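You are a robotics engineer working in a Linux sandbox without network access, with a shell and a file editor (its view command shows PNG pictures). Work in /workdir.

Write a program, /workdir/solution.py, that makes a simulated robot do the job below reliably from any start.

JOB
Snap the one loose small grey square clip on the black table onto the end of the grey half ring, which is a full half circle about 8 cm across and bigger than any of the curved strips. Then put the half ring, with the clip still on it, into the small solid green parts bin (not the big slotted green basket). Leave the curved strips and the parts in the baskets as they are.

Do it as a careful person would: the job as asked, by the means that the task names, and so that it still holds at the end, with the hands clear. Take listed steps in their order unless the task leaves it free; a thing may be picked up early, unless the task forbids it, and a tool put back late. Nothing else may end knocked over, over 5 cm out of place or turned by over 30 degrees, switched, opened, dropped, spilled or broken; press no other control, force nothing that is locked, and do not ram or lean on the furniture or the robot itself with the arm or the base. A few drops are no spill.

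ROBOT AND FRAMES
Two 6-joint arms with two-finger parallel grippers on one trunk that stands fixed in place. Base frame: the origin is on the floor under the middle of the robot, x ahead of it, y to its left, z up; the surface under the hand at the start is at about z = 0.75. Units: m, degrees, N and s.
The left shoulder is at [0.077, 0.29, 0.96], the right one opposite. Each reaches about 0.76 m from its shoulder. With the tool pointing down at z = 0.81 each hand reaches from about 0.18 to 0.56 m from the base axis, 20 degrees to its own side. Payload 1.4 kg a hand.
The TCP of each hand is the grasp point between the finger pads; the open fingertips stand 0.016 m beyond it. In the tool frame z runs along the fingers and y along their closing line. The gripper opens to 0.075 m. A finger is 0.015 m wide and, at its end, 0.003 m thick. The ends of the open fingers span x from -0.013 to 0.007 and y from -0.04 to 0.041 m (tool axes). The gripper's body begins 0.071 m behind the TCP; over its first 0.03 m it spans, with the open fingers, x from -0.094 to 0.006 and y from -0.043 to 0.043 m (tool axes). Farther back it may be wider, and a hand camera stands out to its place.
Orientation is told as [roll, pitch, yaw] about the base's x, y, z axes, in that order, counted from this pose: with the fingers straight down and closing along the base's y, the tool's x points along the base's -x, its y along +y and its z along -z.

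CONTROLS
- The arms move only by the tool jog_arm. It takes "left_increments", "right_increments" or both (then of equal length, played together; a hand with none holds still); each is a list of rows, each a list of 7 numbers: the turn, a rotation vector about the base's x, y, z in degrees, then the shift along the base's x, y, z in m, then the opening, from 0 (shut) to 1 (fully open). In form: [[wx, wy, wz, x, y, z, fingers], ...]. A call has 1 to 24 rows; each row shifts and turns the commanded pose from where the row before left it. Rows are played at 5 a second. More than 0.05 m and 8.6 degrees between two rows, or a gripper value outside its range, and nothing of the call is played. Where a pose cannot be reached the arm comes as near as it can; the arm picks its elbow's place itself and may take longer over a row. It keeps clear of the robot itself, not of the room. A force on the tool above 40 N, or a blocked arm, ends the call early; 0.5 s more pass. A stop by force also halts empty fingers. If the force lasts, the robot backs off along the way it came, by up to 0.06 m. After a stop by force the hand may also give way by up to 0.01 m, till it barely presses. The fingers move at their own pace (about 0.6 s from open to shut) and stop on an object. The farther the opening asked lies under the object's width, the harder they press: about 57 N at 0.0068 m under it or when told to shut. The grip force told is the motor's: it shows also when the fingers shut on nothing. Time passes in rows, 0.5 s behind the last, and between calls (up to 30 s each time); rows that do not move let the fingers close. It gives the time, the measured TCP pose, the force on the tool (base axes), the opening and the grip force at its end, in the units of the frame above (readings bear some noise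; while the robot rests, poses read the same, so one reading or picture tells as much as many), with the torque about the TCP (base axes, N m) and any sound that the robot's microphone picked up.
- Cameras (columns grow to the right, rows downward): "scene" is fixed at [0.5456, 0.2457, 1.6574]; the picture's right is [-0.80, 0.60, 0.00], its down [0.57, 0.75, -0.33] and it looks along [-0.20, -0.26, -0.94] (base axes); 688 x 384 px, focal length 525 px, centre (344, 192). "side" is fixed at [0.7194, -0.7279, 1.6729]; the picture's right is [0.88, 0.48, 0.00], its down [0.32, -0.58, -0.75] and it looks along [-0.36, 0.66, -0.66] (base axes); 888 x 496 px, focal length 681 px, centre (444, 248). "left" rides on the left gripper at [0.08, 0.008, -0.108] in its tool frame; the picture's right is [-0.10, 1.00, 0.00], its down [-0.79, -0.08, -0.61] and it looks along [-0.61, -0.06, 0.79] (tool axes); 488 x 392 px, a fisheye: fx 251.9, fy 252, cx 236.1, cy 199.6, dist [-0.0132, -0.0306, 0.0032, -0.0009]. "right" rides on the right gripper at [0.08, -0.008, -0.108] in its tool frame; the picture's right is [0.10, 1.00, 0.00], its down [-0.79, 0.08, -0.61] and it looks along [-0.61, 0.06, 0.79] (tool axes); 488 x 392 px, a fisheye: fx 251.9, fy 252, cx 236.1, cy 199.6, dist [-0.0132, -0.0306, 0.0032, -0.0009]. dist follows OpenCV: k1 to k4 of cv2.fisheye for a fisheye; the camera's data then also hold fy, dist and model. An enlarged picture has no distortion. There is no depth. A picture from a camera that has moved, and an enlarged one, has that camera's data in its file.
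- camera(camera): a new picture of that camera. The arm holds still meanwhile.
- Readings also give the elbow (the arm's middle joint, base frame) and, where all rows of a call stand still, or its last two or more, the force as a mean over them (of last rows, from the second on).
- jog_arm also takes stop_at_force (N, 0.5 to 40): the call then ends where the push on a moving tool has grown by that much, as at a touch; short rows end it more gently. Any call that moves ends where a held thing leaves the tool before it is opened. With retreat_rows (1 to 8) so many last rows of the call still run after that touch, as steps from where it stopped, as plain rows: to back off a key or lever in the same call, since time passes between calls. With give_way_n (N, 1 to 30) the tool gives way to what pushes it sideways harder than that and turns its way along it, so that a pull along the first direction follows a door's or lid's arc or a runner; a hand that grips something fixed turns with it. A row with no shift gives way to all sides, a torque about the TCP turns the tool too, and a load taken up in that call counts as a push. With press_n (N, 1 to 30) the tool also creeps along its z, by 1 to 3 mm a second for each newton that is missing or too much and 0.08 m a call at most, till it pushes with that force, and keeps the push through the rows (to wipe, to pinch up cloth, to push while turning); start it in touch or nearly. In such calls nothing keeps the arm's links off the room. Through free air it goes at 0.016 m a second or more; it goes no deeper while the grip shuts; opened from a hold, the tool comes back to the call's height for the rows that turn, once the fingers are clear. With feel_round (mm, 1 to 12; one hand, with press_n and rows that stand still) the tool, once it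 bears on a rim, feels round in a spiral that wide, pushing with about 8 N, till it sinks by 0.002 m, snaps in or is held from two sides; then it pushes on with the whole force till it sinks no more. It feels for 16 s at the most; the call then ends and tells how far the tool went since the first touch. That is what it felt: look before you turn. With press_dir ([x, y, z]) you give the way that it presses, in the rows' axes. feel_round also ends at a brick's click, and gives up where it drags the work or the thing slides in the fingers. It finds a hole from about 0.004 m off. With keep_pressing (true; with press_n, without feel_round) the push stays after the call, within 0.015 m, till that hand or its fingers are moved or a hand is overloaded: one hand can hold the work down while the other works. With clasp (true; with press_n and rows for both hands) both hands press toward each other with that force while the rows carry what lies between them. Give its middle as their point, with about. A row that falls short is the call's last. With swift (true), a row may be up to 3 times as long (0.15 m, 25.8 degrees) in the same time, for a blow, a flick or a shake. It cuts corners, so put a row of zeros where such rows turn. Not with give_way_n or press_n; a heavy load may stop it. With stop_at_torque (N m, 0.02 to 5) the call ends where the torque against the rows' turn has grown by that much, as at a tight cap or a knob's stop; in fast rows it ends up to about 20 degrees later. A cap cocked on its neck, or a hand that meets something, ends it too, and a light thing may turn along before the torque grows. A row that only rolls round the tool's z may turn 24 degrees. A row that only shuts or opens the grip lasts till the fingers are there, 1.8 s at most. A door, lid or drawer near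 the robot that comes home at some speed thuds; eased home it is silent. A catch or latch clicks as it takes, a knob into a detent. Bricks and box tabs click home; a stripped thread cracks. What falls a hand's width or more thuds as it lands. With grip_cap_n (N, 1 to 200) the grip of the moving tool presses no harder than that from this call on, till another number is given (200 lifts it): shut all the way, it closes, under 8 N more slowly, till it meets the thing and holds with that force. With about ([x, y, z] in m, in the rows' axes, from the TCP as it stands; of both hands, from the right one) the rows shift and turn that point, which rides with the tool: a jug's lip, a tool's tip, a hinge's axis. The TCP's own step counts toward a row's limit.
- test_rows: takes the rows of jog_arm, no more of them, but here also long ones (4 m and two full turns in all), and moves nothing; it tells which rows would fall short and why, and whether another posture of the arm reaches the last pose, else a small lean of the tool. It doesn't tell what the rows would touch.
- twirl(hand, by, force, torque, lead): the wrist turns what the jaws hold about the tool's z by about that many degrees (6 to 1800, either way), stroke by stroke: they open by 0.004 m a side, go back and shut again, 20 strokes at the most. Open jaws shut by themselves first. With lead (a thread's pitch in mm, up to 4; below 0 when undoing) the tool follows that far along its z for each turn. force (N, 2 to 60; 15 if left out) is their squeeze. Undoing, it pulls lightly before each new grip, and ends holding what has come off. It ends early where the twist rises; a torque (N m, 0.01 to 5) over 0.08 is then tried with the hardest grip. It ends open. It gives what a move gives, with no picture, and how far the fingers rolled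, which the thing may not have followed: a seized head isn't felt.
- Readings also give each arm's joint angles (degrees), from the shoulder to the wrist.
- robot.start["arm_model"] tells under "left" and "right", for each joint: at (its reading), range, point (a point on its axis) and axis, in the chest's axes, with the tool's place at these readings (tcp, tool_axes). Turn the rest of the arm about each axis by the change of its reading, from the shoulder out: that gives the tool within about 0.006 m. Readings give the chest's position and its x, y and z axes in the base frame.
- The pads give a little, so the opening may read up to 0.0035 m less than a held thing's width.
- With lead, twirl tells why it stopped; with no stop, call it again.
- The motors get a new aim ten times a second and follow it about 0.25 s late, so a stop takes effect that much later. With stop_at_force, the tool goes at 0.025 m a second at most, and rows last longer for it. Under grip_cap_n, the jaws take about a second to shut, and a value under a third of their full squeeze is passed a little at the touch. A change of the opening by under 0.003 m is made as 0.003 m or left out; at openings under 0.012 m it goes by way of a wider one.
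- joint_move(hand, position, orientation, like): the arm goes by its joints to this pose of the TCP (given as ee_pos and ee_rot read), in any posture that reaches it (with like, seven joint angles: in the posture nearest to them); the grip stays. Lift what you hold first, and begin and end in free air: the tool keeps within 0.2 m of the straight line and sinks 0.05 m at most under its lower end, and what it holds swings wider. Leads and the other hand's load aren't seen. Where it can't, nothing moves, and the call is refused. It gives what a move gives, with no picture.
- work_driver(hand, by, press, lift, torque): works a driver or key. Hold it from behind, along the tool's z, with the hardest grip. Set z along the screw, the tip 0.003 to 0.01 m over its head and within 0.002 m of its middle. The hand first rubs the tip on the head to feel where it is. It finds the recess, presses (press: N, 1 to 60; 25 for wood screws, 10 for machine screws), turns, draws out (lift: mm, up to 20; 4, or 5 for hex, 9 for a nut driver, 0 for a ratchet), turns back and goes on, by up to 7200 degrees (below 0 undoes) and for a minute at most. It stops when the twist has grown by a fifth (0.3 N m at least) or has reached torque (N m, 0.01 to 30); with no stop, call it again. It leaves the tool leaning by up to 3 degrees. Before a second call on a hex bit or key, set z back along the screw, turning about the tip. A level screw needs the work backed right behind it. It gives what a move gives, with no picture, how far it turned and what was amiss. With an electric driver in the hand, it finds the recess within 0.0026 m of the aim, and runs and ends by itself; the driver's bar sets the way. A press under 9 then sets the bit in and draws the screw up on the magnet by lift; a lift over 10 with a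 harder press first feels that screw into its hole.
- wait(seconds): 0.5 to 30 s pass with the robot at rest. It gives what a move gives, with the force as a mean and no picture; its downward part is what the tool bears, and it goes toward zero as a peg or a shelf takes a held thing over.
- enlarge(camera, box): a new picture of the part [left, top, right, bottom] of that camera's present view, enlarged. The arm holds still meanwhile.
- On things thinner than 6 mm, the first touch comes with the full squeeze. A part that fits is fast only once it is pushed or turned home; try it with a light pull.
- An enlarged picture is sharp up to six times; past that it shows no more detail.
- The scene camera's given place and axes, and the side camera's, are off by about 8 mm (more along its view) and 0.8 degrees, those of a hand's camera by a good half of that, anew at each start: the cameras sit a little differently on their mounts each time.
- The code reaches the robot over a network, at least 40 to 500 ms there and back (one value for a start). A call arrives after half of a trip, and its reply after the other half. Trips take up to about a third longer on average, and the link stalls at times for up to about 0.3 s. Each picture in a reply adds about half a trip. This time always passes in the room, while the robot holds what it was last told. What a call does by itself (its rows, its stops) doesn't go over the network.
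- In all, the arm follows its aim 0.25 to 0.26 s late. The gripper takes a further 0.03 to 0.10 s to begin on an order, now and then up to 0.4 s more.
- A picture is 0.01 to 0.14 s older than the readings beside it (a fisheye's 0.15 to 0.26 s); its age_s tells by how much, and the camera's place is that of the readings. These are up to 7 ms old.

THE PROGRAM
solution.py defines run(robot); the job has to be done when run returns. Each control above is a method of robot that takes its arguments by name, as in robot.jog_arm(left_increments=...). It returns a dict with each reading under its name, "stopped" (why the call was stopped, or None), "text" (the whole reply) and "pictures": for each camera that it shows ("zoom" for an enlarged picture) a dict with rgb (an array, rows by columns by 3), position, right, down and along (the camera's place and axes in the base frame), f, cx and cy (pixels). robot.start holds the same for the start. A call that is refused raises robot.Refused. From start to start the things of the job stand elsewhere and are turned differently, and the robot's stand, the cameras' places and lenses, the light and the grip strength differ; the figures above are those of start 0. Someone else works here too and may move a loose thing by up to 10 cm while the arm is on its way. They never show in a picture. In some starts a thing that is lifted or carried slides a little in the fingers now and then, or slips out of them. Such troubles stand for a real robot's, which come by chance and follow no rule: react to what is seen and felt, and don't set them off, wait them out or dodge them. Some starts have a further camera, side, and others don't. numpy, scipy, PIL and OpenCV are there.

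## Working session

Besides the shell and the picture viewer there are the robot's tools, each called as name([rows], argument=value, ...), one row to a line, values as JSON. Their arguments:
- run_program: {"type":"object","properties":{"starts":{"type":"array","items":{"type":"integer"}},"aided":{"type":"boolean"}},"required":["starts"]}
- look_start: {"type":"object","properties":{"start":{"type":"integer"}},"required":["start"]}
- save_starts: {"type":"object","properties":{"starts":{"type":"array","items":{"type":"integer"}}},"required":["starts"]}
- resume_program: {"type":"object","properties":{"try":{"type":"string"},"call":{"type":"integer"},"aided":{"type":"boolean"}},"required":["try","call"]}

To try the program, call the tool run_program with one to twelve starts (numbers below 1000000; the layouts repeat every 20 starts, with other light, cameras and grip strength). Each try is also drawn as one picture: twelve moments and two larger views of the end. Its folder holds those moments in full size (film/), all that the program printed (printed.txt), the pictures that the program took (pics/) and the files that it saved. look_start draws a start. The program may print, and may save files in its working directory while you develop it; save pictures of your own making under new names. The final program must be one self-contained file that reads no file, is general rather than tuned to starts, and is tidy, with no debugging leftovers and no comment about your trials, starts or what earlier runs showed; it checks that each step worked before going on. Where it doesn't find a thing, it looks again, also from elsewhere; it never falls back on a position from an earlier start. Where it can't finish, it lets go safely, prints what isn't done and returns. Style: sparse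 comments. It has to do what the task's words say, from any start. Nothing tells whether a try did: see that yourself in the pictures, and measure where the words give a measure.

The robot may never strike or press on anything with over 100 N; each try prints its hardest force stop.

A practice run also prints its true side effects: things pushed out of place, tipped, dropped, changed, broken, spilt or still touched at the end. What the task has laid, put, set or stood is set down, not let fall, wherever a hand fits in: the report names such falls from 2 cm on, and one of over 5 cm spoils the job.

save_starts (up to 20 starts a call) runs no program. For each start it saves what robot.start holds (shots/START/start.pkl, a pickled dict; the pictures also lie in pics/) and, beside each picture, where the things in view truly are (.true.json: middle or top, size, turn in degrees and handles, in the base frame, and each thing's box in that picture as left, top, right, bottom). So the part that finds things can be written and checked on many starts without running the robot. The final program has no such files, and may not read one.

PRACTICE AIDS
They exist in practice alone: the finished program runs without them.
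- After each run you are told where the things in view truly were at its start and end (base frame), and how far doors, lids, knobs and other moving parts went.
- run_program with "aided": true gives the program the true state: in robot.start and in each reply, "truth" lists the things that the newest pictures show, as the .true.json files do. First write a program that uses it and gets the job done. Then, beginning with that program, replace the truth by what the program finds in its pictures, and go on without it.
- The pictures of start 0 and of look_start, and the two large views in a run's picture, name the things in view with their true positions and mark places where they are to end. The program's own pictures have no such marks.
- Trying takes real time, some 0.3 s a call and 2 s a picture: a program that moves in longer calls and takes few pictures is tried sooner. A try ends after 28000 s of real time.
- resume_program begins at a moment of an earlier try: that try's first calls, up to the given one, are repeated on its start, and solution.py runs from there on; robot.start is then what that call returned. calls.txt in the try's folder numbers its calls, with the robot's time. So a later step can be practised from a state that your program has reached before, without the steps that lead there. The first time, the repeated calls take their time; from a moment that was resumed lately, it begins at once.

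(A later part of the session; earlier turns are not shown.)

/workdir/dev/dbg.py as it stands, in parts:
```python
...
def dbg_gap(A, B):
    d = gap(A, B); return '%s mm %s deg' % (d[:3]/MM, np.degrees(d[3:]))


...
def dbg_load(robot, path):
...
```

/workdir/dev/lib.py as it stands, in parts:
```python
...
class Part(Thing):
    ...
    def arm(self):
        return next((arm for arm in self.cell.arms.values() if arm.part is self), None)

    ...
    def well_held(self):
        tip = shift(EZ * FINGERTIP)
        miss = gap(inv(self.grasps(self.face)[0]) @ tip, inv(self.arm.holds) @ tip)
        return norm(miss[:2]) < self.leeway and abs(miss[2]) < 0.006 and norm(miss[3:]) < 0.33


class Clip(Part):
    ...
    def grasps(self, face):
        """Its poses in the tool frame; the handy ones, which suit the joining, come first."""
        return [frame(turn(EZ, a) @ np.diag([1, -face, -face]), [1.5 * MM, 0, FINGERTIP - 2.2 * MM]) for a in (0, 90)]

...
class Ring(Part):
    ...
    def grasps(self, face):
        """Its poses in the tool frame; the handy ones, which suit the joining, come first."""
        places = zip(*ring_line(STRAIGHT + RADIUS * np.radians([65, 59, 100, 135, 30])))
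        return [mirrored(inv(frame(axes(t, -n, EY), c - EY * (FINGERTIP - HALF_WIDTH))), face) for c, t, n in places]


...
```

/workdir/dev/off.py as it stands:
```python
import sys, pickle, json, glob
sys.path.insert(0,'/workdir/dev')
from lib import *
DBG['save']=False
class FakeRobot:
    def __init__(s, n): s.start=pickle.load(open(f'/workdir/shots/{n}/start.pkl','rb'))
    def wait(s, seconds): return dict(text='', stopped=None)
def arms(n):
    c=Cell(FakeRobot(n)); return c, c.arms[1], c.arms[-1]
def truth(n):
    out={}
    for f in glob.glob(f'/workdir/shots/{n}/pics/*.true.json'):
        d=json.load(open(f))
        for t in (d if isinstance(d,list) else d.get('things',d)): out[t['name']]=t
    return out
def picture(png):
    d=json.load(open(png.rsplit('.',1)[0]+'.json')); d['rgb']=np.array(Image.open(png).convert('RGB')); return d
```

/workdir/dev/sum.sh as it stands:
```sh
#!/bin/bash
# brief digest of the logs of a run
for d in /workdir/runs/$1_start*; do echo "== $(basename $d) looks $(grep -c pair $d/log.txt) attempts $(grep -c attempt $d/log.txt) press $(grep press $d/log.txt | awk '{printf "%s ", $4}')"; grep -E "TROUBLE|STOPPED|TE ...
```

```bash
cd /workdir; dev/sum.sh 027 | grep -v "no longer"; echo; sed -n 20,75p runs/027_start3/log.txt | cut -c1-140
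```

```text
== 027_start1 looks 22 attempts 3 press 16 
[201 226] confirm 0.564 [ 5.11 -3.46 -2.17] mm [-1.1  -1.87  0.1 ] deg [ 25.76 -36.47   8.12] mm [  -8.33 -118.36  127.54] deg
== 027_start2 looks 9 attempts 1 press 16 
[141 156] confirm 0.493 [ 5.03 -2.99 -1.92] mm [-1.15 -2.17  0.29] deg [-30.93   8.78  11.94] mm [-86.57 -19.18  22.56] deg
== 027_start3 looks 16 attempts 1 press 
[138 169] TROUBLE the tip sticks in the clip
[145 182] TROUBLE the ring slipped out of the fingers
== 027_start5 looks 10 attempts 1 press 16 
[138 144] confirm 0.601 [ 7.54 -3.59 -1.89] mm [-0.44  2.23  0.37] deg [-26.5   35.18  11.62] mm [-85.72   5.99  -2.27] deg
== 027_start6 looks 14 attempts 2 press 16 
[149 159] confirm 0.522 [ 6.26 -0.89 -0.61] mm [-0.68  0.86 -0.85] deg [-25.89  31.67  11.9 ] mm [-85.13   9.95  -8.68] deg
== 027_start7 looks 8 attempts 1 press 16 
[124 146] TROUBLE the ring slipped out of the fingers
[297 370] TEXT left hand out of reach, approached as far as the arm can: row 1 (row 1: joint 4 at its end (1 is at the shoulder); short by 0.006 m and 0.0 degrees)
[299 373] TEXT left hand out of reach, approached as far as the arm can: row 1 (row 1: joint 4 at its end (1 is at the shoulder); short by 0.006 m and 2.0 degrees)
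[339 423] TEXT left hand out of reach, approached as far as the arm can: row 1 (row 1: joint 4 at its end (1 is at the shoulder); short by 0.01 m and 1.0 degrees)
[391 490] TEXT left hand out of reach, approached as far as the arm can: row 2 (row 2: joint 4 at its end (1 is at the shoulder); short by 0.014 m and 4.0 degrees)
[392 491] TEXT left hand out of reach, approached as far as the arm can: row 1 (row 1: joint 4 at its end (1 is at the shoulder); short by 0.015 m and 3.0 degrees)
[393 492] TEXT left hand out of reach, approached as far as the arm can: row 1 (row 1: joint 4 at its end (1 is at the shoulder); short by 0.008 m and 2.0 degrees)
[394 493] TEXT left hand out of reach, approached as far as the arm can: row 1 (row 1: joint 4 at its end (1 is at the shoulder); short by 0.008 m and 1.0 degrees)
[405 508] TEXT left hand out of reach, approached as far as the arm can: row 2 (row 2: joint 4 at its end (1 is at the shoulder); short by 0.01 m and 1.0 degrees)
[419 525] TEXT left hand out of reach, approached as far as the arm can: row 2 (row 2: joint 4 at its end (1 is at the shoulder); short by 0.016 m and 5.0 degrees)
[420 526] TEXT left hand out of reach, approached as far as the arm can: row 1 (row 1: the arm can't take that pose from this posture; short by 0.011 m and 4.0 degrees)
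[421 527] TEXT left hand out of reach, approached as far as the arm can: row 1 (row 1: the arm can't take that pose from this posture; short by 0.01 m and 3.0 degrees)
[422 528] TEXT left hand out of reach, approached as far as the arm can: row 1 (row 1: the arm can't take that pose from this posture; short by 0.01 m and 3.0 degrees)
[447 561] TEXT left hand out of reach, approached as far as the arm can: row 2 (row 2: joint 4 at its end (1 is at the shoulder); short by 0.009 m and 2.0 degrees)
[448 562] TEXT left hand out of reach, approached as far as the arm can: row 1 (row 1: joint 4 at its end (1 is at the shoulder); short by 0.011 m and 1.0 degrees)
[449 563] TEXT left hand out of reach, approached as far as the arm can: row 1 (row 1: joint 4 at its end (1 is at the shoulder); short by 0.014 m and 3.0 degrees)
[450 564] TEXT left hand out of reach, approached as far as the arm can: row 1 (row 1: joint 4 at its end (1 is at the shoulder); short by 0.015 m and 3.0 degrees)

[73 97] held clip 0.798 [0.   0.08 0.91] mm [-0.12  0.11 -0.06] deg
[82 111] held clip 0.729 [-0.18  0.01 -0.38] mm [-0.32 -0.06  0.18] deg
[83 111] held ring 0.545 [-1.52 -0.98 -3.95] mm [-4.81 -5.7  -1.91] deg
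[85 111] pair [0.78 0.96 0.29 0.59] X [31.32  0.12  0.55] mm [-9.05 -5.87 -4.65] deg
[90 118] pair [0.78 0.75 0.31 0.54] X [18.71  1.82 -6.61] mm [-0.86  5.51 -0.28] deg
[96 123] pair [0.77 0.79 0.29 0.54] X [13.65 -1.87 -4.36] mm [ 0.39  4.2  -0.23] deg
[99 127] pair [0.77 0.86 0.32 0.55] X [11.56 -1.46 -2.16] mm [-0.14 -1.65  0.04] deg
[102 130] pair [0.76 0.84 0.35 0.53] X [11.43 -0.17 -1.8 ] mm [ 0.07 -2.08 -0.04] deg
[105 134] pair [0.78 0.89 0.31 0.54] X [10.17 -1.16 -1.89] mm [-0.48  4.63  0.18] deg
[108 138] pair [0.78 0.83 0.33 0.54] X [ 7.49 -1.38 -0.13] mm [0.02 3.25 0.23] deg
[111 141] pair [0.78 0.84 0.34 0.6 ] X [ 8.75 -0.99 -2.51] mm [0.01 1.57 0.09] deg
[114 145] pair [0.76 0.95 0.29 0.59] X [ 2.22 -0.28 -0.28] mm [-0.03  2.88 -0.07] deg
[114 145] attempt 2.216 -0.277 -0.285 error [0.25 0.49 0.48] aside -0.5
[117 148] pair [0.73 0.84 0.36 0.58] X [1.83 0.07 1.05] mm [-0.66  0.7  -0.39] deg
[120 150] pair [0.76 0.96 0.29 0.54] X [2.85 0.04 0.29] mm [-1.    2.34 -0.99] deg
[123 153] pair [0.77 0.91 0.27 0.58] X [ 0.67  0.16 -0.27] mm [-0.04 -1.78 -2.31] deg
[126 155] pair [0.75 0.91 0.27 0.6 ] X [ 0.45  0.18 -0.19] mm [-0.43 -0.78 -2.33] deg
[129 158] pair [0.76 0.9  0.26 0.56] X [-0.14  0.15 -0.22] mm [ 0.61 -0.4  -1.49] deg
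[132 160] pair [0.76 0.95 0.37 0.58] X [2.2  0.06 0.69] mm [-0.94 -0.33 -0.58] deg
[135 163] pair [0.75 0.94 0.34 0.56] X [2.06 0.06 0.61] mm [-1.37 -0.9  -0.66] deg
[138 169] TROUBLE the tip sticks in the clip
[145 182] TROUBLE the ring slipped out of the fingers
[154 195] search ring 0.973 0.912 [296.71 -36.09 757.6 ] mm [78.46 47.7  48.25] deg
[156 200] held clip 0.725 [0.18 0.05 0.17] mm [-0.06 -0.25  0.18] deg
[163 212] touch 20.0 [8.6 8.8 9. ]
[171 225] search clip 0.838 0.882 [311.25  57.66 757.64] mm [  0.61  -2.84 -28.97] deg
[176 236] sight ring 0.919 [ 18.76   3.62 -12.86] mm [ 0.88 -0.78  3.62] deg
[181 242] sight ring 0.886 [-0.83  0.5  -2.08] mm [ 0.41 -0.   -0.1 ] deg
[186 246] sight ring 0.865 [-0.88 -0.14  1.58] mm [-0.31  0.4   0.24] deg
[191 251] sight ring 0.873 [0.32 0.74 0.48] mm [ 0.02 -0.25  0.04] deg
[198 260] touch 9.674 [ 1.3  2.4  3.9  6.8  9.2 10.4 10.4]
[199 260] sight ring 0.86 [-0.61 -0.91 -0.79] mm [ 0.15 -0.16 -0.25] deg
[199 260] at [-2.46  0.53 -1.24] mm [ 0.54 -0.27 -1.2 ] deg
[202 264] held ring 0.846 [1.54 0.96 2.05] mm [ 0.3   2.06 -1.33] deg
[204 266] held ring 0.861 [ 0.03  0.07 -0.01] mm [-0.02 -0.    0.07] deg
[211 277] touch 20.0 [16.7 17.  17.1]
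[216 283] search ring 0.975 0.922 [ 339.54 -117.24  755.62] mm [63.6  73.69 78.44] deg
[219 288] sight ring 0.93 [-1.75  1.61 -4.15] mm [ 0.05 -0.32  0.05] deg
[224 292] sight ring 0.878 [ 0.56  0.7  -1.01] mm [-0.12  0.44 -0.11] deg
[228 296] sight ring 0.883 [ 0.08 -0.38  0.03] mm [-0.07  0.06 -0.01] deg
[231 301] touch 12.995 [13.1 13.3 13.5]
[232 301] sight ring 0.894 [ 0.8  -0.51 -1.13] mm [ 0.    0.22 -0.01] deg
[232 301] at [ 0.64 -0.11 -0.03] mm [-0.43  0.12  0.26] deg
[235 305] held ring 0.867 [2.14 0.92 2.15] mm [ 0.39  3.01 -1.42] deg
[236 305] held ring 0.857 [ 0.06  0.13 -0.01] mm [-0.04  0.01  0.05] deg
[242 313] touch 20.0 [18.2 20.3 20.5 20.8]
[247 319] search ring 0.975 0.926 [ 342.11 -115.8   755.93] mm [63.81 73.35 77.97] deg
[250 324] sight ring 0.934 [-1.14  1.78 -4.34] mm [ 0.1  -0.47  0.15] deg
[255 328] sight ring 0.895 [ 0.9   1.03 -1.07] mm [-0.09  0.41 -0.15] deg
[259 332] sight ring 0.895 [-0.15 -0.84 -0.04] mm [-0.09  0.12 -0.01] deg
[263 338] touch 14.04 [12.1 14.1 14.3 14.5]
[264 338] sight ring 0.898 [ 0.46 -0.43 -0.88] mm [-0.06  0.03 -0.12] deg
[264 338] at [-1.21  0.15 -2.61] mm [ 0.21  0.17 -0.24] deg
[267 342] held ring 0.87 [3.27 0.25 2.5 ] mm [ 0.69  4.93 -0.69] deg
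[268 342] held ring 0.869 [-0.01  0.01 -0.  ] mm [ 0.01 -0.   -0.03] deg
[275 351] touch 20.0 [12.  14.2 17.8 19.  19.7 19.8]
```

```bash
cd /workdir; head -20 runs/027_start3/log.txt | cut -c1-130 | grep -E "ring|calib|touch"; ls runs/027_start3/f0[0-3]*.jpg | sed 's/.*\///' | tr '\n' ' '; python3 - <<'E'
import glob,cv2,numpy as np
from PIL import Image
d='/workdir/runs/027_start3/'
fs=sorted(glob.glob(d+'f0[0-3]*_ring.jpg'))
fs=[f for f in fs if int(f.split('_c')[1][:3])<150][-3:]
print(fs)
Image.fromarray(np.hstack([np.array(Image.open(f).resize((660,660))) for f in fs])).save('/tmp/m.png')
E
```

```text
[4 5] calibrate right 0.793 [ 1.99 -2.74 -0.71] mm [-0.31 -0.1   0.12] deg
[11 19] calibrate left 0.891 [-3.04  1.99  1.96] mm [0.09 0.3  0.28] deg
[14 23] search ring 0.955 0.917 [370.51 -56.98 757.22] mm [-70.29 -70.94  70.69] deg
[19 33] sight ring 0.892 [-0.72 -5.3   2.85] mm [0.51 0.29 0.47] deg
[24 38] sight ring 0.789 [ 0.7  -0.56 -0.18] mm [ 0.14 -0.1   0.09] deg
[29 43] sight ring 0.805 [0.4  0.57 0.16] mm [-0.13  0.08  0.  ] deg
[34 48] sight ring 0.8 [ 0.73 -0.66 -0.7 ] mm [ 0.1  -0.08  0.  ] deg
[39 52] sight ring 0.797 [-0.34  0.83 -0.08] mm [ 0.04  0.14 -0.12] deg
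[46 61] touch 13.936 [ 3.1  5.3  8.2 12.2 13.8 14.  14.1]
[47 61] sight ring 0.795 [0.69 0.43 0.62] mm [ 0.42  0.68 -0.17] deg
[50 65] held ring 0.738 [-0.11 -1.24  0.69] mm [-0.42 -1.18  0.8 ] deg
[69 92] touch 12.364 [12.4 13.5 13.8 14. ]
f001_c006_wide.jpg f002_c007_clip.jpg f003_c007_clip.jpg f004_c013_wide.jpg f005_c014_ring.jpg f006_c019_ring.jpg f007_c024_ring.jpg f008_c029_ring.jpg f009_c034_ring.jpg f010_c039_ring.jpg f011_c047_ring.jpg f012_c050_ring.jpg f013_c057_clip.jpg f014_c062_clip.jpg f015_c065_clip.jpg f016_c070_clip.jpg f017_c073_clip.jpg f018_c082_clip.jpg f019_c083_ring.jpg f020_c085_ring.jpg f021_c085_pair.jpg f022_c090_pair.jpg f023_c096_pair.jpg f024_c099_pair.jpg f025_c102_pair.jpg f026_c105_pair.jpg f027_c108_pair.jpg f028_c111_pair.jpg f029_c114_pair.jpg f030_c117_pair.jpg f031_c120_pair.jpg f032_c123_pair.jpg f033_c126_pair.jpg f034_c129_pair.jpg f035_c132_pair.jpg f036_c135_pair.jpg f037_c153_wide.jpg f038_c154_ring.jpg f039_c156_clip.jpg ['/workdir/runs/027_start3/f012_c050_ring.jpg', '/workdir/runs/027_start3/f019_c083_ring.jpg', '/workdir/runs/027_start3/f020_c085_ring.jpg']
```

View /tmp/m.png

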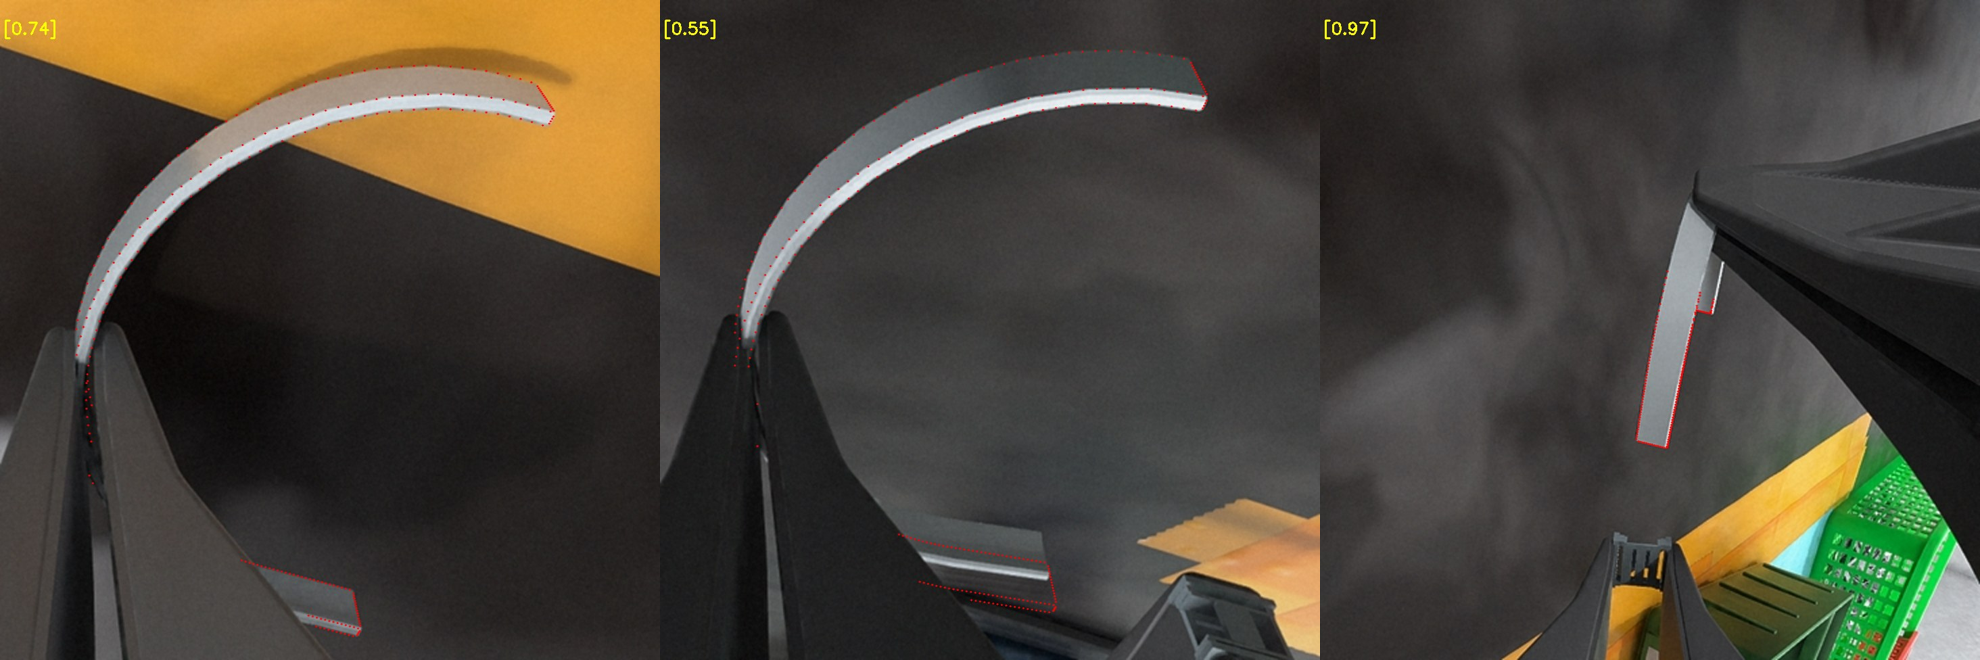

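```bash
cd /workdir; grep held runs/027_start3/log.txt | awk '{print}' | cut -c1-90 | sed -n '8,16p'; echo; for s in 1 2 5 6 7; do grep held runs/027_start$s/log.txt | cut -c1-90 | awk 'NR>2'; echo; done; sed -n '/press/,$p' runs/027_start7/log.txt | head -24 | cut -c1-150; sed -n 118,126p runs/027_start7/calls.txt; sed -n 136,146p runs/027_start3/calls.txt
```

```text
[235 305] held ring 0.867 [2.14 0.92 2.15] mm [ 0.39  3.01 -1.42] deg
[236 305] held ring 0.857 [ 0.06  0.13 -0.01] mm [-0.04  0.01  0.05] deg
[267 342] held ring 0.87 [3.27 0.25 2.5 ] mm [ 0.69  4.93 -0.69] deg
[268 342] held ring 0.869 [-0.01  0.01 -0.  ] mm [ 0.01 -0.   -0.03] deg
[295 374] held ring 0.874 [3.36 0.9  2.6 ] mm [ 0.4   5.11 -1.46] deg
[296 374] held ring 0.871 [-0.03 -0.05  0.01] mm [-0.02 -0.    0.03] deg
[331 415] held ring 0.716 [1.67 1.07 2.04] mm [ 0.11  2.19 -0.9 ] deg
[332 415] held ring 0.864 [ 2.74 -0.82  0.94] mm [0.56 4.73 0.26] deg
[359 448] held ring 0.877 [3.16 0.38 2.52] mm [ 0.57  4.79 -0.76] deg

[57 72] held clip 0.68 [ 0.12 -0.03 -0.24] mm [-0.08  0.01 -0.06] deg
[94 117] held clip 0.695 [0.81 0.13 0.26] mm [ 0.62  0.42 -0.16] deg
[102 130] held clip 0.585 [-0.24 -0.03 -0.38] mm [-0.95 -0.11  0.48] deg
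[103 130] held ring 0.748 [-0.51  2.43 -0.94] mm [-3.58 -1.35 -1.06] deg
[182 206] held ring 0.706 [-0.08  0.18 -0.07] mm [-0.09 -0.11 -0.09] deg
[194 217] held ring 0.501 [-0.2  -3.19 -2.46] mm [-1.48 -3.41 -1.67] deg

[81 97] held clip 0.673 [-0.13 -0.02 -0.17] mm [-0.1   0.05  0.1 ] deg
[82 97] held ring 0.73 [-0.   -0.18 -0.11] mm [-0.39 -0.1   0.25] deg
[125 138] held ring 0.782 [-0.03 -0.03 -0.03] mm [-0.07 -0.04  0.06] deg
[134 147] held ring 0.718 [-0.06 -0.1   0.02] mm [ 0.09 -0.03  0.13] deg

[71 84] held clip 0.701 [-0.29 -0.02 -0.51] mm [-0.42 -0.09  0.09] deg
[72 84] held ring 0.789 [-0.08  0.31 -0.12] mm [-0.55 -0.19 -0.16] deg
[118 124] held ring 0.786 [-0.01  0.03 -0.05] mm [-0.19 -0.03 -0.03] deg
[131 135] held ring 0.732 [-0.06  0.   -0.05] mm [-0.08 -0.09  0.04] deg

[75 89] held clip 0.717 [-0.17 -0.02 -0.24] mm [-0.48 -0.11  0.14] deg
[76 89] held ring 0.721 [-0.14  0.35 -0.22] mm [-0.78 -0.29 -0.18] deg
[132 141] held ring 0.687 [-0.41 -0.29 -0.5 ] mm [-0.62 -0.77  0.38] deg
[142 150] held ring 0.675 [-0.03 -0.03 -0.02] mm [ 0.01 -0.05  0.02] deg

[80 100] held clip 0.706 [-0.14  0.01 -0.27] mm [ 0.22 -0.12 -0.09] deg
[81 100] held ring 0.49 [ 1.06 -1.74 -4.12] mm [-7.26 -1.53 -1.49] deg
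[82 100] held ring 0.678 [-2.36  6.87 -4.3 ] mm [-9.99 -6.33 -3.65] deg
[123 142] held ring 0.646 [0.24 0.99 0.68] mm [ 0.06  0.61 -0.56] deg

[104 122] press 16 1
[106 122] pair [0.66 0.85 0.57 0.63] X [-5.33 -0.15  0.09] mm [-0.06  0.58 -0.1 ] deg
[109 125] pair [0.65 0.85 0.58 0.64] X [-5.36 -0.14  0.13] mm [-0.19  0.7  -0.14] deg
[118 139] search bin 0.785 0.437 [535.   271.95 736.71] mm [  0.73  -5.02 145.67] deg
[119 139] search bin 0.57 0.466 [528.64 265.77 747.73] mm [  3.73   0.56 -34.82] deg
[122 142] search bin 0.911 0.772 [524.39 223.56 754.65] mm [ 1.89  2.67 56.92] deg
[123 142] held ring 0.646 [0.24 0.99 0.68] mm [ 0.06  0.61 -0.56] deg
[123 142] placing 11.108 [532.48 220.22 773.36] mm [ 5.97 -9.44 62.85] deg
[124 146] TROUBLE the ring slipped out of the fingers
[130 153] search ring 0.641 0.563 [507.85 271.45 759.11] mm [-80.95  33.49 -27.1 ] deg
[134 160] sight ring 0.522 [ 5.86 -5.    0.56] mm [ 0.32 -1.    1.56] deg
[139 164] sight ring 0.262 [ 3.1  -5.24  4.75] mm [-2.55  1.94  0.1 ] deg
[139 164] TROUBLE the ring is no longer where it was
[145 172] search ring 0.664 0.17 [599.31 142.27 749.65] mm [-55.21 100.94 -87.66] deg
[146 172] search ring 0.652 0.584 [512.88 278.91 760.4 ] mm [-82.38  31.37 -25.92] deg
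[149 178] sight ring 0.529 [ 8.71 -8.   -2.77] mm [0.54 3.4  0.37] deg
[151 180] sight ring 0.421 [ 0.31 -0.03  0.31] mm [-0.52  0.02  0.41] deg
[151 180] TROUBLE the ring is no longer where it was
[156 186] search ring 0.728 0.587 [512.58 279.91 758.03] mm [-81.98  32.2  -24.89] deg
[159 192] sight ring 0.544 [ 9.89 -7.65 -1.85] mm [ 1.16  3.22 -0.85] deg
[163 195] sight ring 0.414 [ 1.42 -0.27  1.07] mm [-0.41  0.25  0.59] deg
[163 195] TROUBLE the ring is no longer where it was
[168 201] search ring 0.687 0.165 [593.61 143.21 742.65] mm [-54.88  97.05 -92.41] deg
[169 201] search ring 0.6 0.562 [515.98 279.29 758.42] mm [-81.15  34.19 -27.17] deg
118 139.4 s enlarge
119 140.3 s enlarge
120 142.1 s jog_arm
121 142.3 s enlarge
122 142.8 s enlarge
123 143.6 s enlarge
124 146.5 s jog_arm
125 148.4 s jog_arm
126 151.2 s jog_arm
136 166.3 s jog_arm
137 167.8 s jog_arm
138 169.2 s jog_arm
139 170.5 s jog_arm
140 171.5 s jog_arm
141 174.9 s jog_arm
142 175.9 s jog_arm
143 177.3 s jog_arm
144 178.4 s jog_arm
145 181.6 s jog_arm
146 183.6 s jog_arm
```

View /workdir/runs/027_start7/film.png

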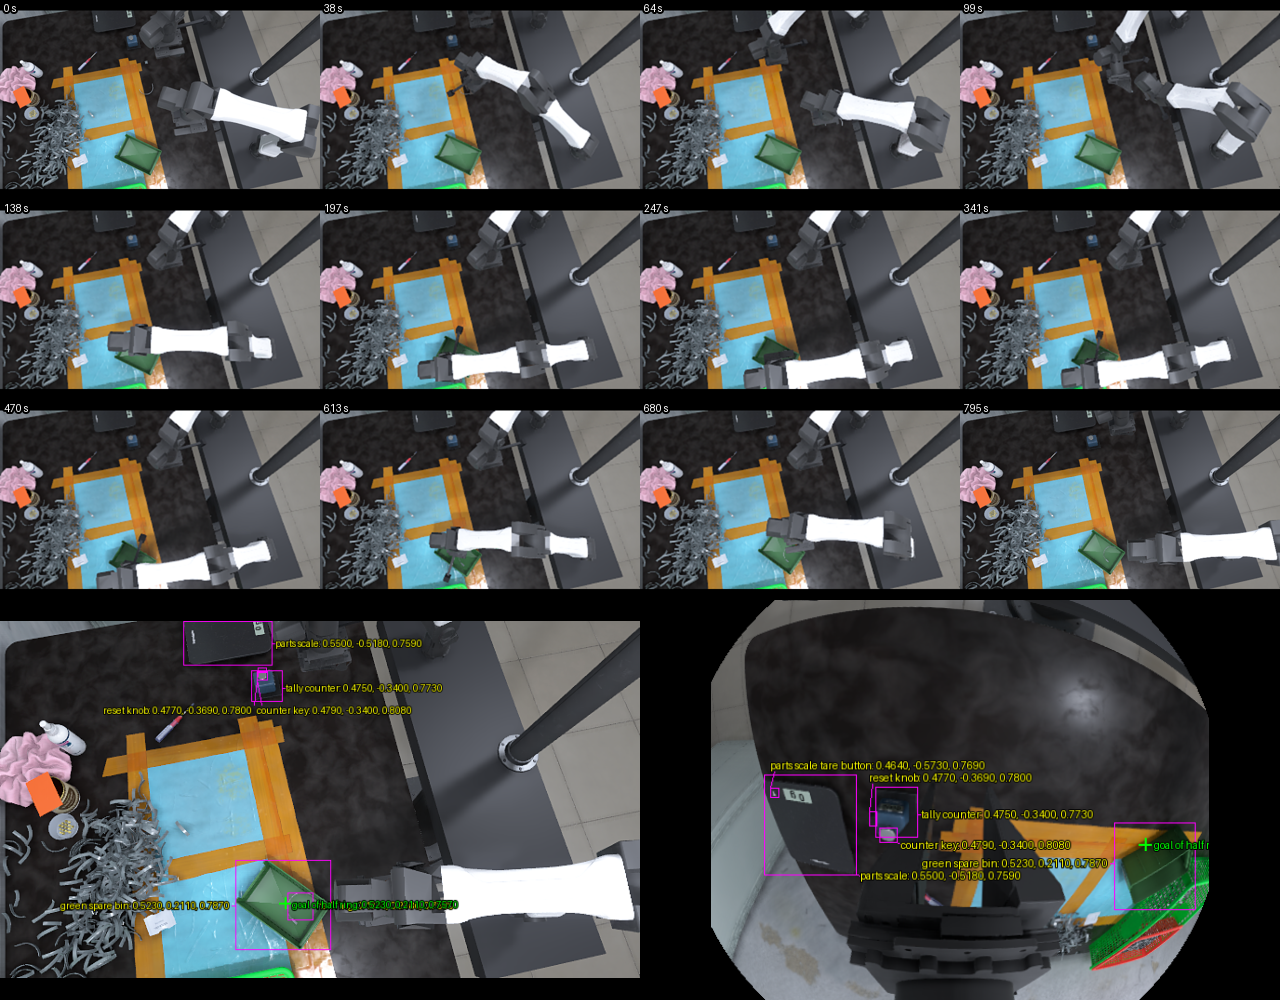

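```bash
cd /workdir; cat >> dev/off.py <<'E'
def load(path):
    n=int(path.split('_start')[1].split('/')[0])%20
    return dbg_load(FakeRobot(n), path)
E
cat > dev/r.py <<'E'
from off import *
for f in sorted(glob.glob('/workdir/runs/027_start3/state*.pkl'), key=lambda f:int(f.split('state')[1][:-4]))[5:11]:
    job,_=load(f.split('runs/')[1]); r=job.ring
    print(f[-12:], r.arm and r.arm.name, r.arm and (r.face, r.well_held(), [dbg_gap(g, r.arm.holds) for g in r.grasps(r.face)[:1]]), job.clip.where is not None and job.clip.face)
    if r.where is not None: print(r.face)
E
python3 dev/r.py; grep held runs/027_start3/log.txt | awk 'NR>16 && NR%2==0' | cut -c1-90 | head -8
```

```text
state165.pkl None None False
-1
state202.pkl right (-1, True, ['[1.54 0.96 2.05] mm [ 0.3   2.06 -1.33] deg']) 1
state213.pkl None None 1
state235.pkl right (-1, True, ['[2.14 0.92 2.15] mm [ 0.39  3.01 -1.42] deg']) 1
state244.pkl None None 1
state267.pkl right (-1, True, ['[3.27 0.25 2.5 ] mm [ 0.69  4.93 -0.69] deg']) 1
[387 480] held ring 0.862 [2.26 0.63 2.23] mm [ 0.32  3.24 -0.95] deg
[416 514] held ring 0.876 [3.09 0.46 2.51] mm [ 0.51  4.66 -0.82] deg
[453 556] held ring 0.877 [2.96 0.2  2.4 ] mm [ 0.88  4.42 -0.65] deg
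[485 593] held ring 0.861 [2.34 0.62 2.2 ] mm [ 0.83  3.36 -1.16] deg
[513 626] held ring 0.74 [2.12 0.92 2.2 ] mm [ 0.48  2.99 -1.24] deg
[544 662] held ring 0.712 [ 2.2  -1.65  1.83] mm [4.29 3.   0.44] deg
[585 717] held ring 0.762 [2.69 0.21 2.39] mm [ 0.81  4.02 -0.66] deg
[619 762] held ring 0.868 [3.4  0.78 2.58] mm [ 0.57  5.17 -1.33] deg
```

```bash
cd /workdir && wc -l dev/*.py && cat dev/build.sh && cat dev/p1_geom.py
```

```text
    64 dev/base.py
    13 dev/crop.py
    73 dev/dbg.py
    63 dev/e1.py
    32 dev/e2.py
    21 dev/e3.py
    19 dev/e4.py
    23 dev/e5.py
    36 dev/e6.py
    21 dev/e7.py
    12 dev/ed.py
    33 dev/kin.py
  1293 dev/lib.py
    14 dev/mont.py
    20 dev/off.py
   209 dev/p1_geom.py
   222 dev/p2_fit.py
   245 dev/p3_arm.py
   181 dev/p4_pair.py
   363 dev/p5_job.py
     5 dev/r.py
    33 dev/r2.py
    21 dev/t1.py
    23 dev/t2.py
    41 dev/t3.py
    44 dev/t4.py
    39 dev/t5.py
    12 dev/t6.py
    20 dev/t7.py
    16 dev/t8.py
    15 dev/t9.py
   131 dev/vis.py
  3357 total
#!/bin/bash
cd /workdir
cat dev/p1_geom.py dev/dbg.py dev/p2_fit.py dev/p3_arm.py dev/p4_pair.py dev/p5_job.py > dev/lib.py
cat dev/lib.py "$@" > solution.py
python3 -m py_compile solution.py
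"""Snap the grey clip onto the half ring and lay the two in the small green bin."""
import itertools

import cv2
import numpy as np
from scipy.spatial.transform import Rotation

MM = 1e-3
TABLE = 0.75
EX, EY, EZ = np.eye(3)
DOWN = np.diag([-1.0, 1.0, -1.0])
RNG = np.random.default_rng(0)


class Trouble(Exception):
    """A step did not work out."""


class Lost(Trouble):
    """Trying again is of no use."""


# ---------------------------------------------------------------- geometry

def rot(w):
    return cv2.Rodrigues(np.asarray(w, float))[0]


def turn(axis, degrees):
    return rot(np.asarray(axis) * np.radians(degrees))


def rotvec(R):
    return Rotation.from_matrix(R).as_rotvec()


def frame(R=np.eye(3), p=(0, 0, 0)):
    T = np.eye(4)
    T[:3, :3], T[:3, 3] = R, p
    return T


def shift(p):
    return frame(p=p)


def inv(T):
    return frame(T[:3, :3].T, -T[:3, :3].T @ T[:3, 3])


def apply(T, P):
    return np.asarray(P) @ T[:3, :3].T + T[:3, 3]


def step(d):
    return frame(rot(d[3:]), d[:3])


def gap(A, B):
    """Shift and turn from frame A to frame B, in A's axes."""
    D = inv(A) @ B
    return np.r_[D[:3, 3], rotvec(D[:3, :3])]


def difference(A, B):
    """Shift and turn from frame A to frame B, in the axes that both are given in."""
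    return np.r_[(B - A)[:3, 3], rotvec(B[:3, :3] @ A[:3, :3].T)]


def axes(*columns):
    u, _, v = np.linalg.svd(np.stack(columns, 1).astype(float))
    return u @ v


def mirrored(T, side):
    M = np.diag([1, side, 1, 1])
    return M @ T @ M


def norm(v):
    return float(np.linalg.norm(v))


# ---------------------------------------------------------------- shapes

class Shape:
    """Points P on a thing's edges, their directions D, and boxes that fill the thing."""

    def __init__(self, boxes, P=None, D=None):
        self.into = np.array([inv(T) for T, _ in boxes]).reshape(-1, 4, 4)
        self.half = np.array([h for _, h in boxes]).reshape(-1, 1, 3)
        self.P, self.D = P, D

    def local(self, P):
        return P @ self.into[:, :3, :3].transpose(0, 2, 1) + self.into[:, None, :3, 3]

    def contains(self, P):
        return (np.abs(self.local(P)) < self.half).all(2).any(0)

    def hides(self, P, eye):
        a = self.local(P)
        d = self.local(eye[None]) - a
        d[np.abs(d) < 1e-12] = 1e-12
        t1, t2 = (1e-5 - self.half - a) / d, (self.half - 1e-5 - a) / d
        near, far = np.minimum(t1, t2).max(2), np.maximum(t1, t2).min(2)
        return ((near < far) & (far > 1e-4)).any(0)


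def box(*spans):
    b = np.array(spans) * MM
    return shift(b.mean(1)), np.abs(b[:, 1] - b[:, 0]) / 2


def along(a, b, n):
    a, b = np.asarray(a, float), np.asarray(b, float)
    t = (np.arange(n)[:, None] + 0.5) / n
    return a + t * (b - a), np.tile((b - a) / norm(b - a), (n, 1))


def stacked(lines):
    return np.vstack([p for p, _ in lines]), np.vstack([d for _, d in lines])


def clip_shape():
    """x points out of the mouth, z toward the slatted plate; the other face is open at the mouth."""
    wide, plate, deep = (-4.6, 4.6), (0.93, 1.67), (-1.67, 1.67)
    boxes = [box((-2.24, 2.8), wide, (-1.67, -0.93)), box((-6.18, -5.4), wide, deep),
             box((-6.18, 6.18), (-1.23, 1.23), plate)]
    for s in (1, -1):
        boxes += [box((-6.95, 6.95), (s * 5.77, s * 7.15), (-2.22, 2.22)),
                  box((-6.35, 6.35), (s * 3.81, s * 4.6), deep),
                  box((-6.18, 6.18), (s * 2.13, s * 4.6), plate),
                  box((s * 4.89, s * 6.18), wide, plate)]
        boxes += [box((e * 5.39, e * 6.65), (s * 4.6, s * 7.15), deep) for e in (1, -1)]
    lines = []
    for (T, h), k, u, v in itertools.product(boxes, range(3), (1, -1), (1, -1)):
        ends = [T[:3, 3] + np.roll([e, u, v], k) * h for e in (-1, 1)]
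        lines.append(along(*ends, max(1, int(2 * h[k] / 4e-4))))
    P, D = stacked(lines)
    shape = Shape(boxes)
    filled = sum(shape.contains(P + 3e-5 * (u * np.roll(D, 1, 1) + v * np.roll(D, 2, 1))).astype(int)
                 for u in (1, -1) for v in (1, -1))
    _, first = np.unique(np.round(np.c_[P, D] / 2e-4), axis=0, return_index=True)
    keep = first[filled[first] % 2 == 1]
    shape.P, shape.D = P[keep], D[keep]
    return shape


STRAIGHT, RADIUS, HALF_WIDTH, HALF_THICK = 12.7 * MM, 33.3 * MM, 3.5 * MM, 0.71 * MM
LENGTH = STRAIGHT + np.pi * RADIUS


def ring_line(s):
    """Place, tangent and outward normal at s from the tip; x runs along the straight end, the arc bends to -z."""
    a = np.maximum(np.asarray(s) - STRAIGHT, 0) / RADIUS
    place = np.stack([np.minimum(s, STRAIGHT) + RADIUS * np.sin(a), 0 * a, RADIUS * (np.cos(a) - 1)], -1)
    return place, np.stack([np.cos(a), 0 * a, -np.sin(a)], -1), np.stack([np.sin(a), 0 * a, np.cos(a)], -1)


def ring_shape():
    knots = ring_line(np.r_[0, np.linspace(STRAIGHT, LENGTH, 21)])[0]
    boxes = []
    for a, b in zip(knots, knots[1:]):
        d = (b - a) / norm(b - a)
        boxes.append((frame(axes(d, EY, np.cross(d, EY)), (a + b) / 2),
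                      np.array([norm(b - a) / 2, HALF_WIDTH, HALF_THICK - 1.2e-4])))
    C, D, N = ring_line(np.r_[np.linspace(4e-4, 0.025, 45), np.linspace(0.026, LENGTH - 5e-4, 80)])
    lines = [(C + u * HALF_WIDTH * EY + v * HALF_THICK * N, D) for u in (1, -1) for v in (1, -1)]
    for end, u in itertools.product((0.0, LENGTH), (1, -1)):
        c, _, n = ring_line(end)
        w, t = HALF_WIDTH * EY, HALF_THICK * n
        lines += [along(c + u * t - 0.9 * w, c + u * t + 0.9 * w, 14), along(c + u * w - 0.7 * t, c + u * w + 0.7 * t, 4)]
    return Shape(boxes, *stacked(lines))


def bin_shape():
    """The origin is under the middle, y runs along the bin, and its lowered end is at -y."""
    boxes = [box((-52, 52), (80, 81), (0, 73)), box((-52, 52), (-81, -80), (0, 37)), box((-45, 45), (72, 81), (52, 62))]
    edges = [((-47, 83, 75), (47, 83, 75)), ((-43, -83, 39), (43, -83, 39))]
    for s in (1, -1):
        boxes.append(box((s * 49, s * 50), (-81, 81), (0, 72)))
        edges += [((s * 53, -77, 75), (s * 53, 77, 75)), ((s * 43, -83, 39), (s * 43, -83, 75)),
                  ((s * 48, -73, 2), (s * 48, 73, 2)), ((-42, s * 79, 2), (42, s * 79, 2))]
    return Shape(boxes, *stacked([along(a, b, int(norm(b - a) / 0.003)) for a, b in np.array(edges) * MM]))


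def finger_shape(opening):
    """The fingers' outline as their own hand's camera sees it, in the tool frame."""
    outline = [((6.5, 0, 15), (6.22, 0.05, 3), 16), ((6.5, 0.1, 15), (6.5, 1, 15), 4),
               ((6.5, 1.2, 15.8), (6.5, 2.2, 15.85), 4), ((5.93, 3.47, 13.5), (6.18, 7.71, -11), 30),
               ((6.18, 7.71, -11), (6.67, 11.39, -21), 16)]
    return Shape([], *stacked([along(*((np.array([a, b]) * MM + EY * opening / 2) * [1, s, 1]), n)
                               for a, b, n in outline for s in (1, -1)]))


def behind_fingers(P, eye, opening):
    """Which points a hand's fingers cover from the eye, all in that hand's tool frame."""
    d = eye - P
    d /= np.linalg.norm(d, axis=1, keepdims=True)
    P = P + d * np.maximum(-(P * d).sum(1, keepdims=True) - 0.02, 0)
    x, y, z = np.moveaxis(P[:, None] + d[:, None] * np.geomspace(4e-4, 0.07, 26)[:, None], 2, 0)
    y = np.abs(y) - opening / 2
    thick = np.interp(-z, [-0.016, 0.011, 0.06], [0.0036, 0.0083, 0.028])
    return ((z < 0.0158) & (x < 0.0075) & (x > -0.0075 - 0.7 * (0.016 - z)) & (y > -2e-4) & (y < thick)).any(1)


CLIP, RING, BIN = clip_shape(), ring_shape(), bin_shape()
```

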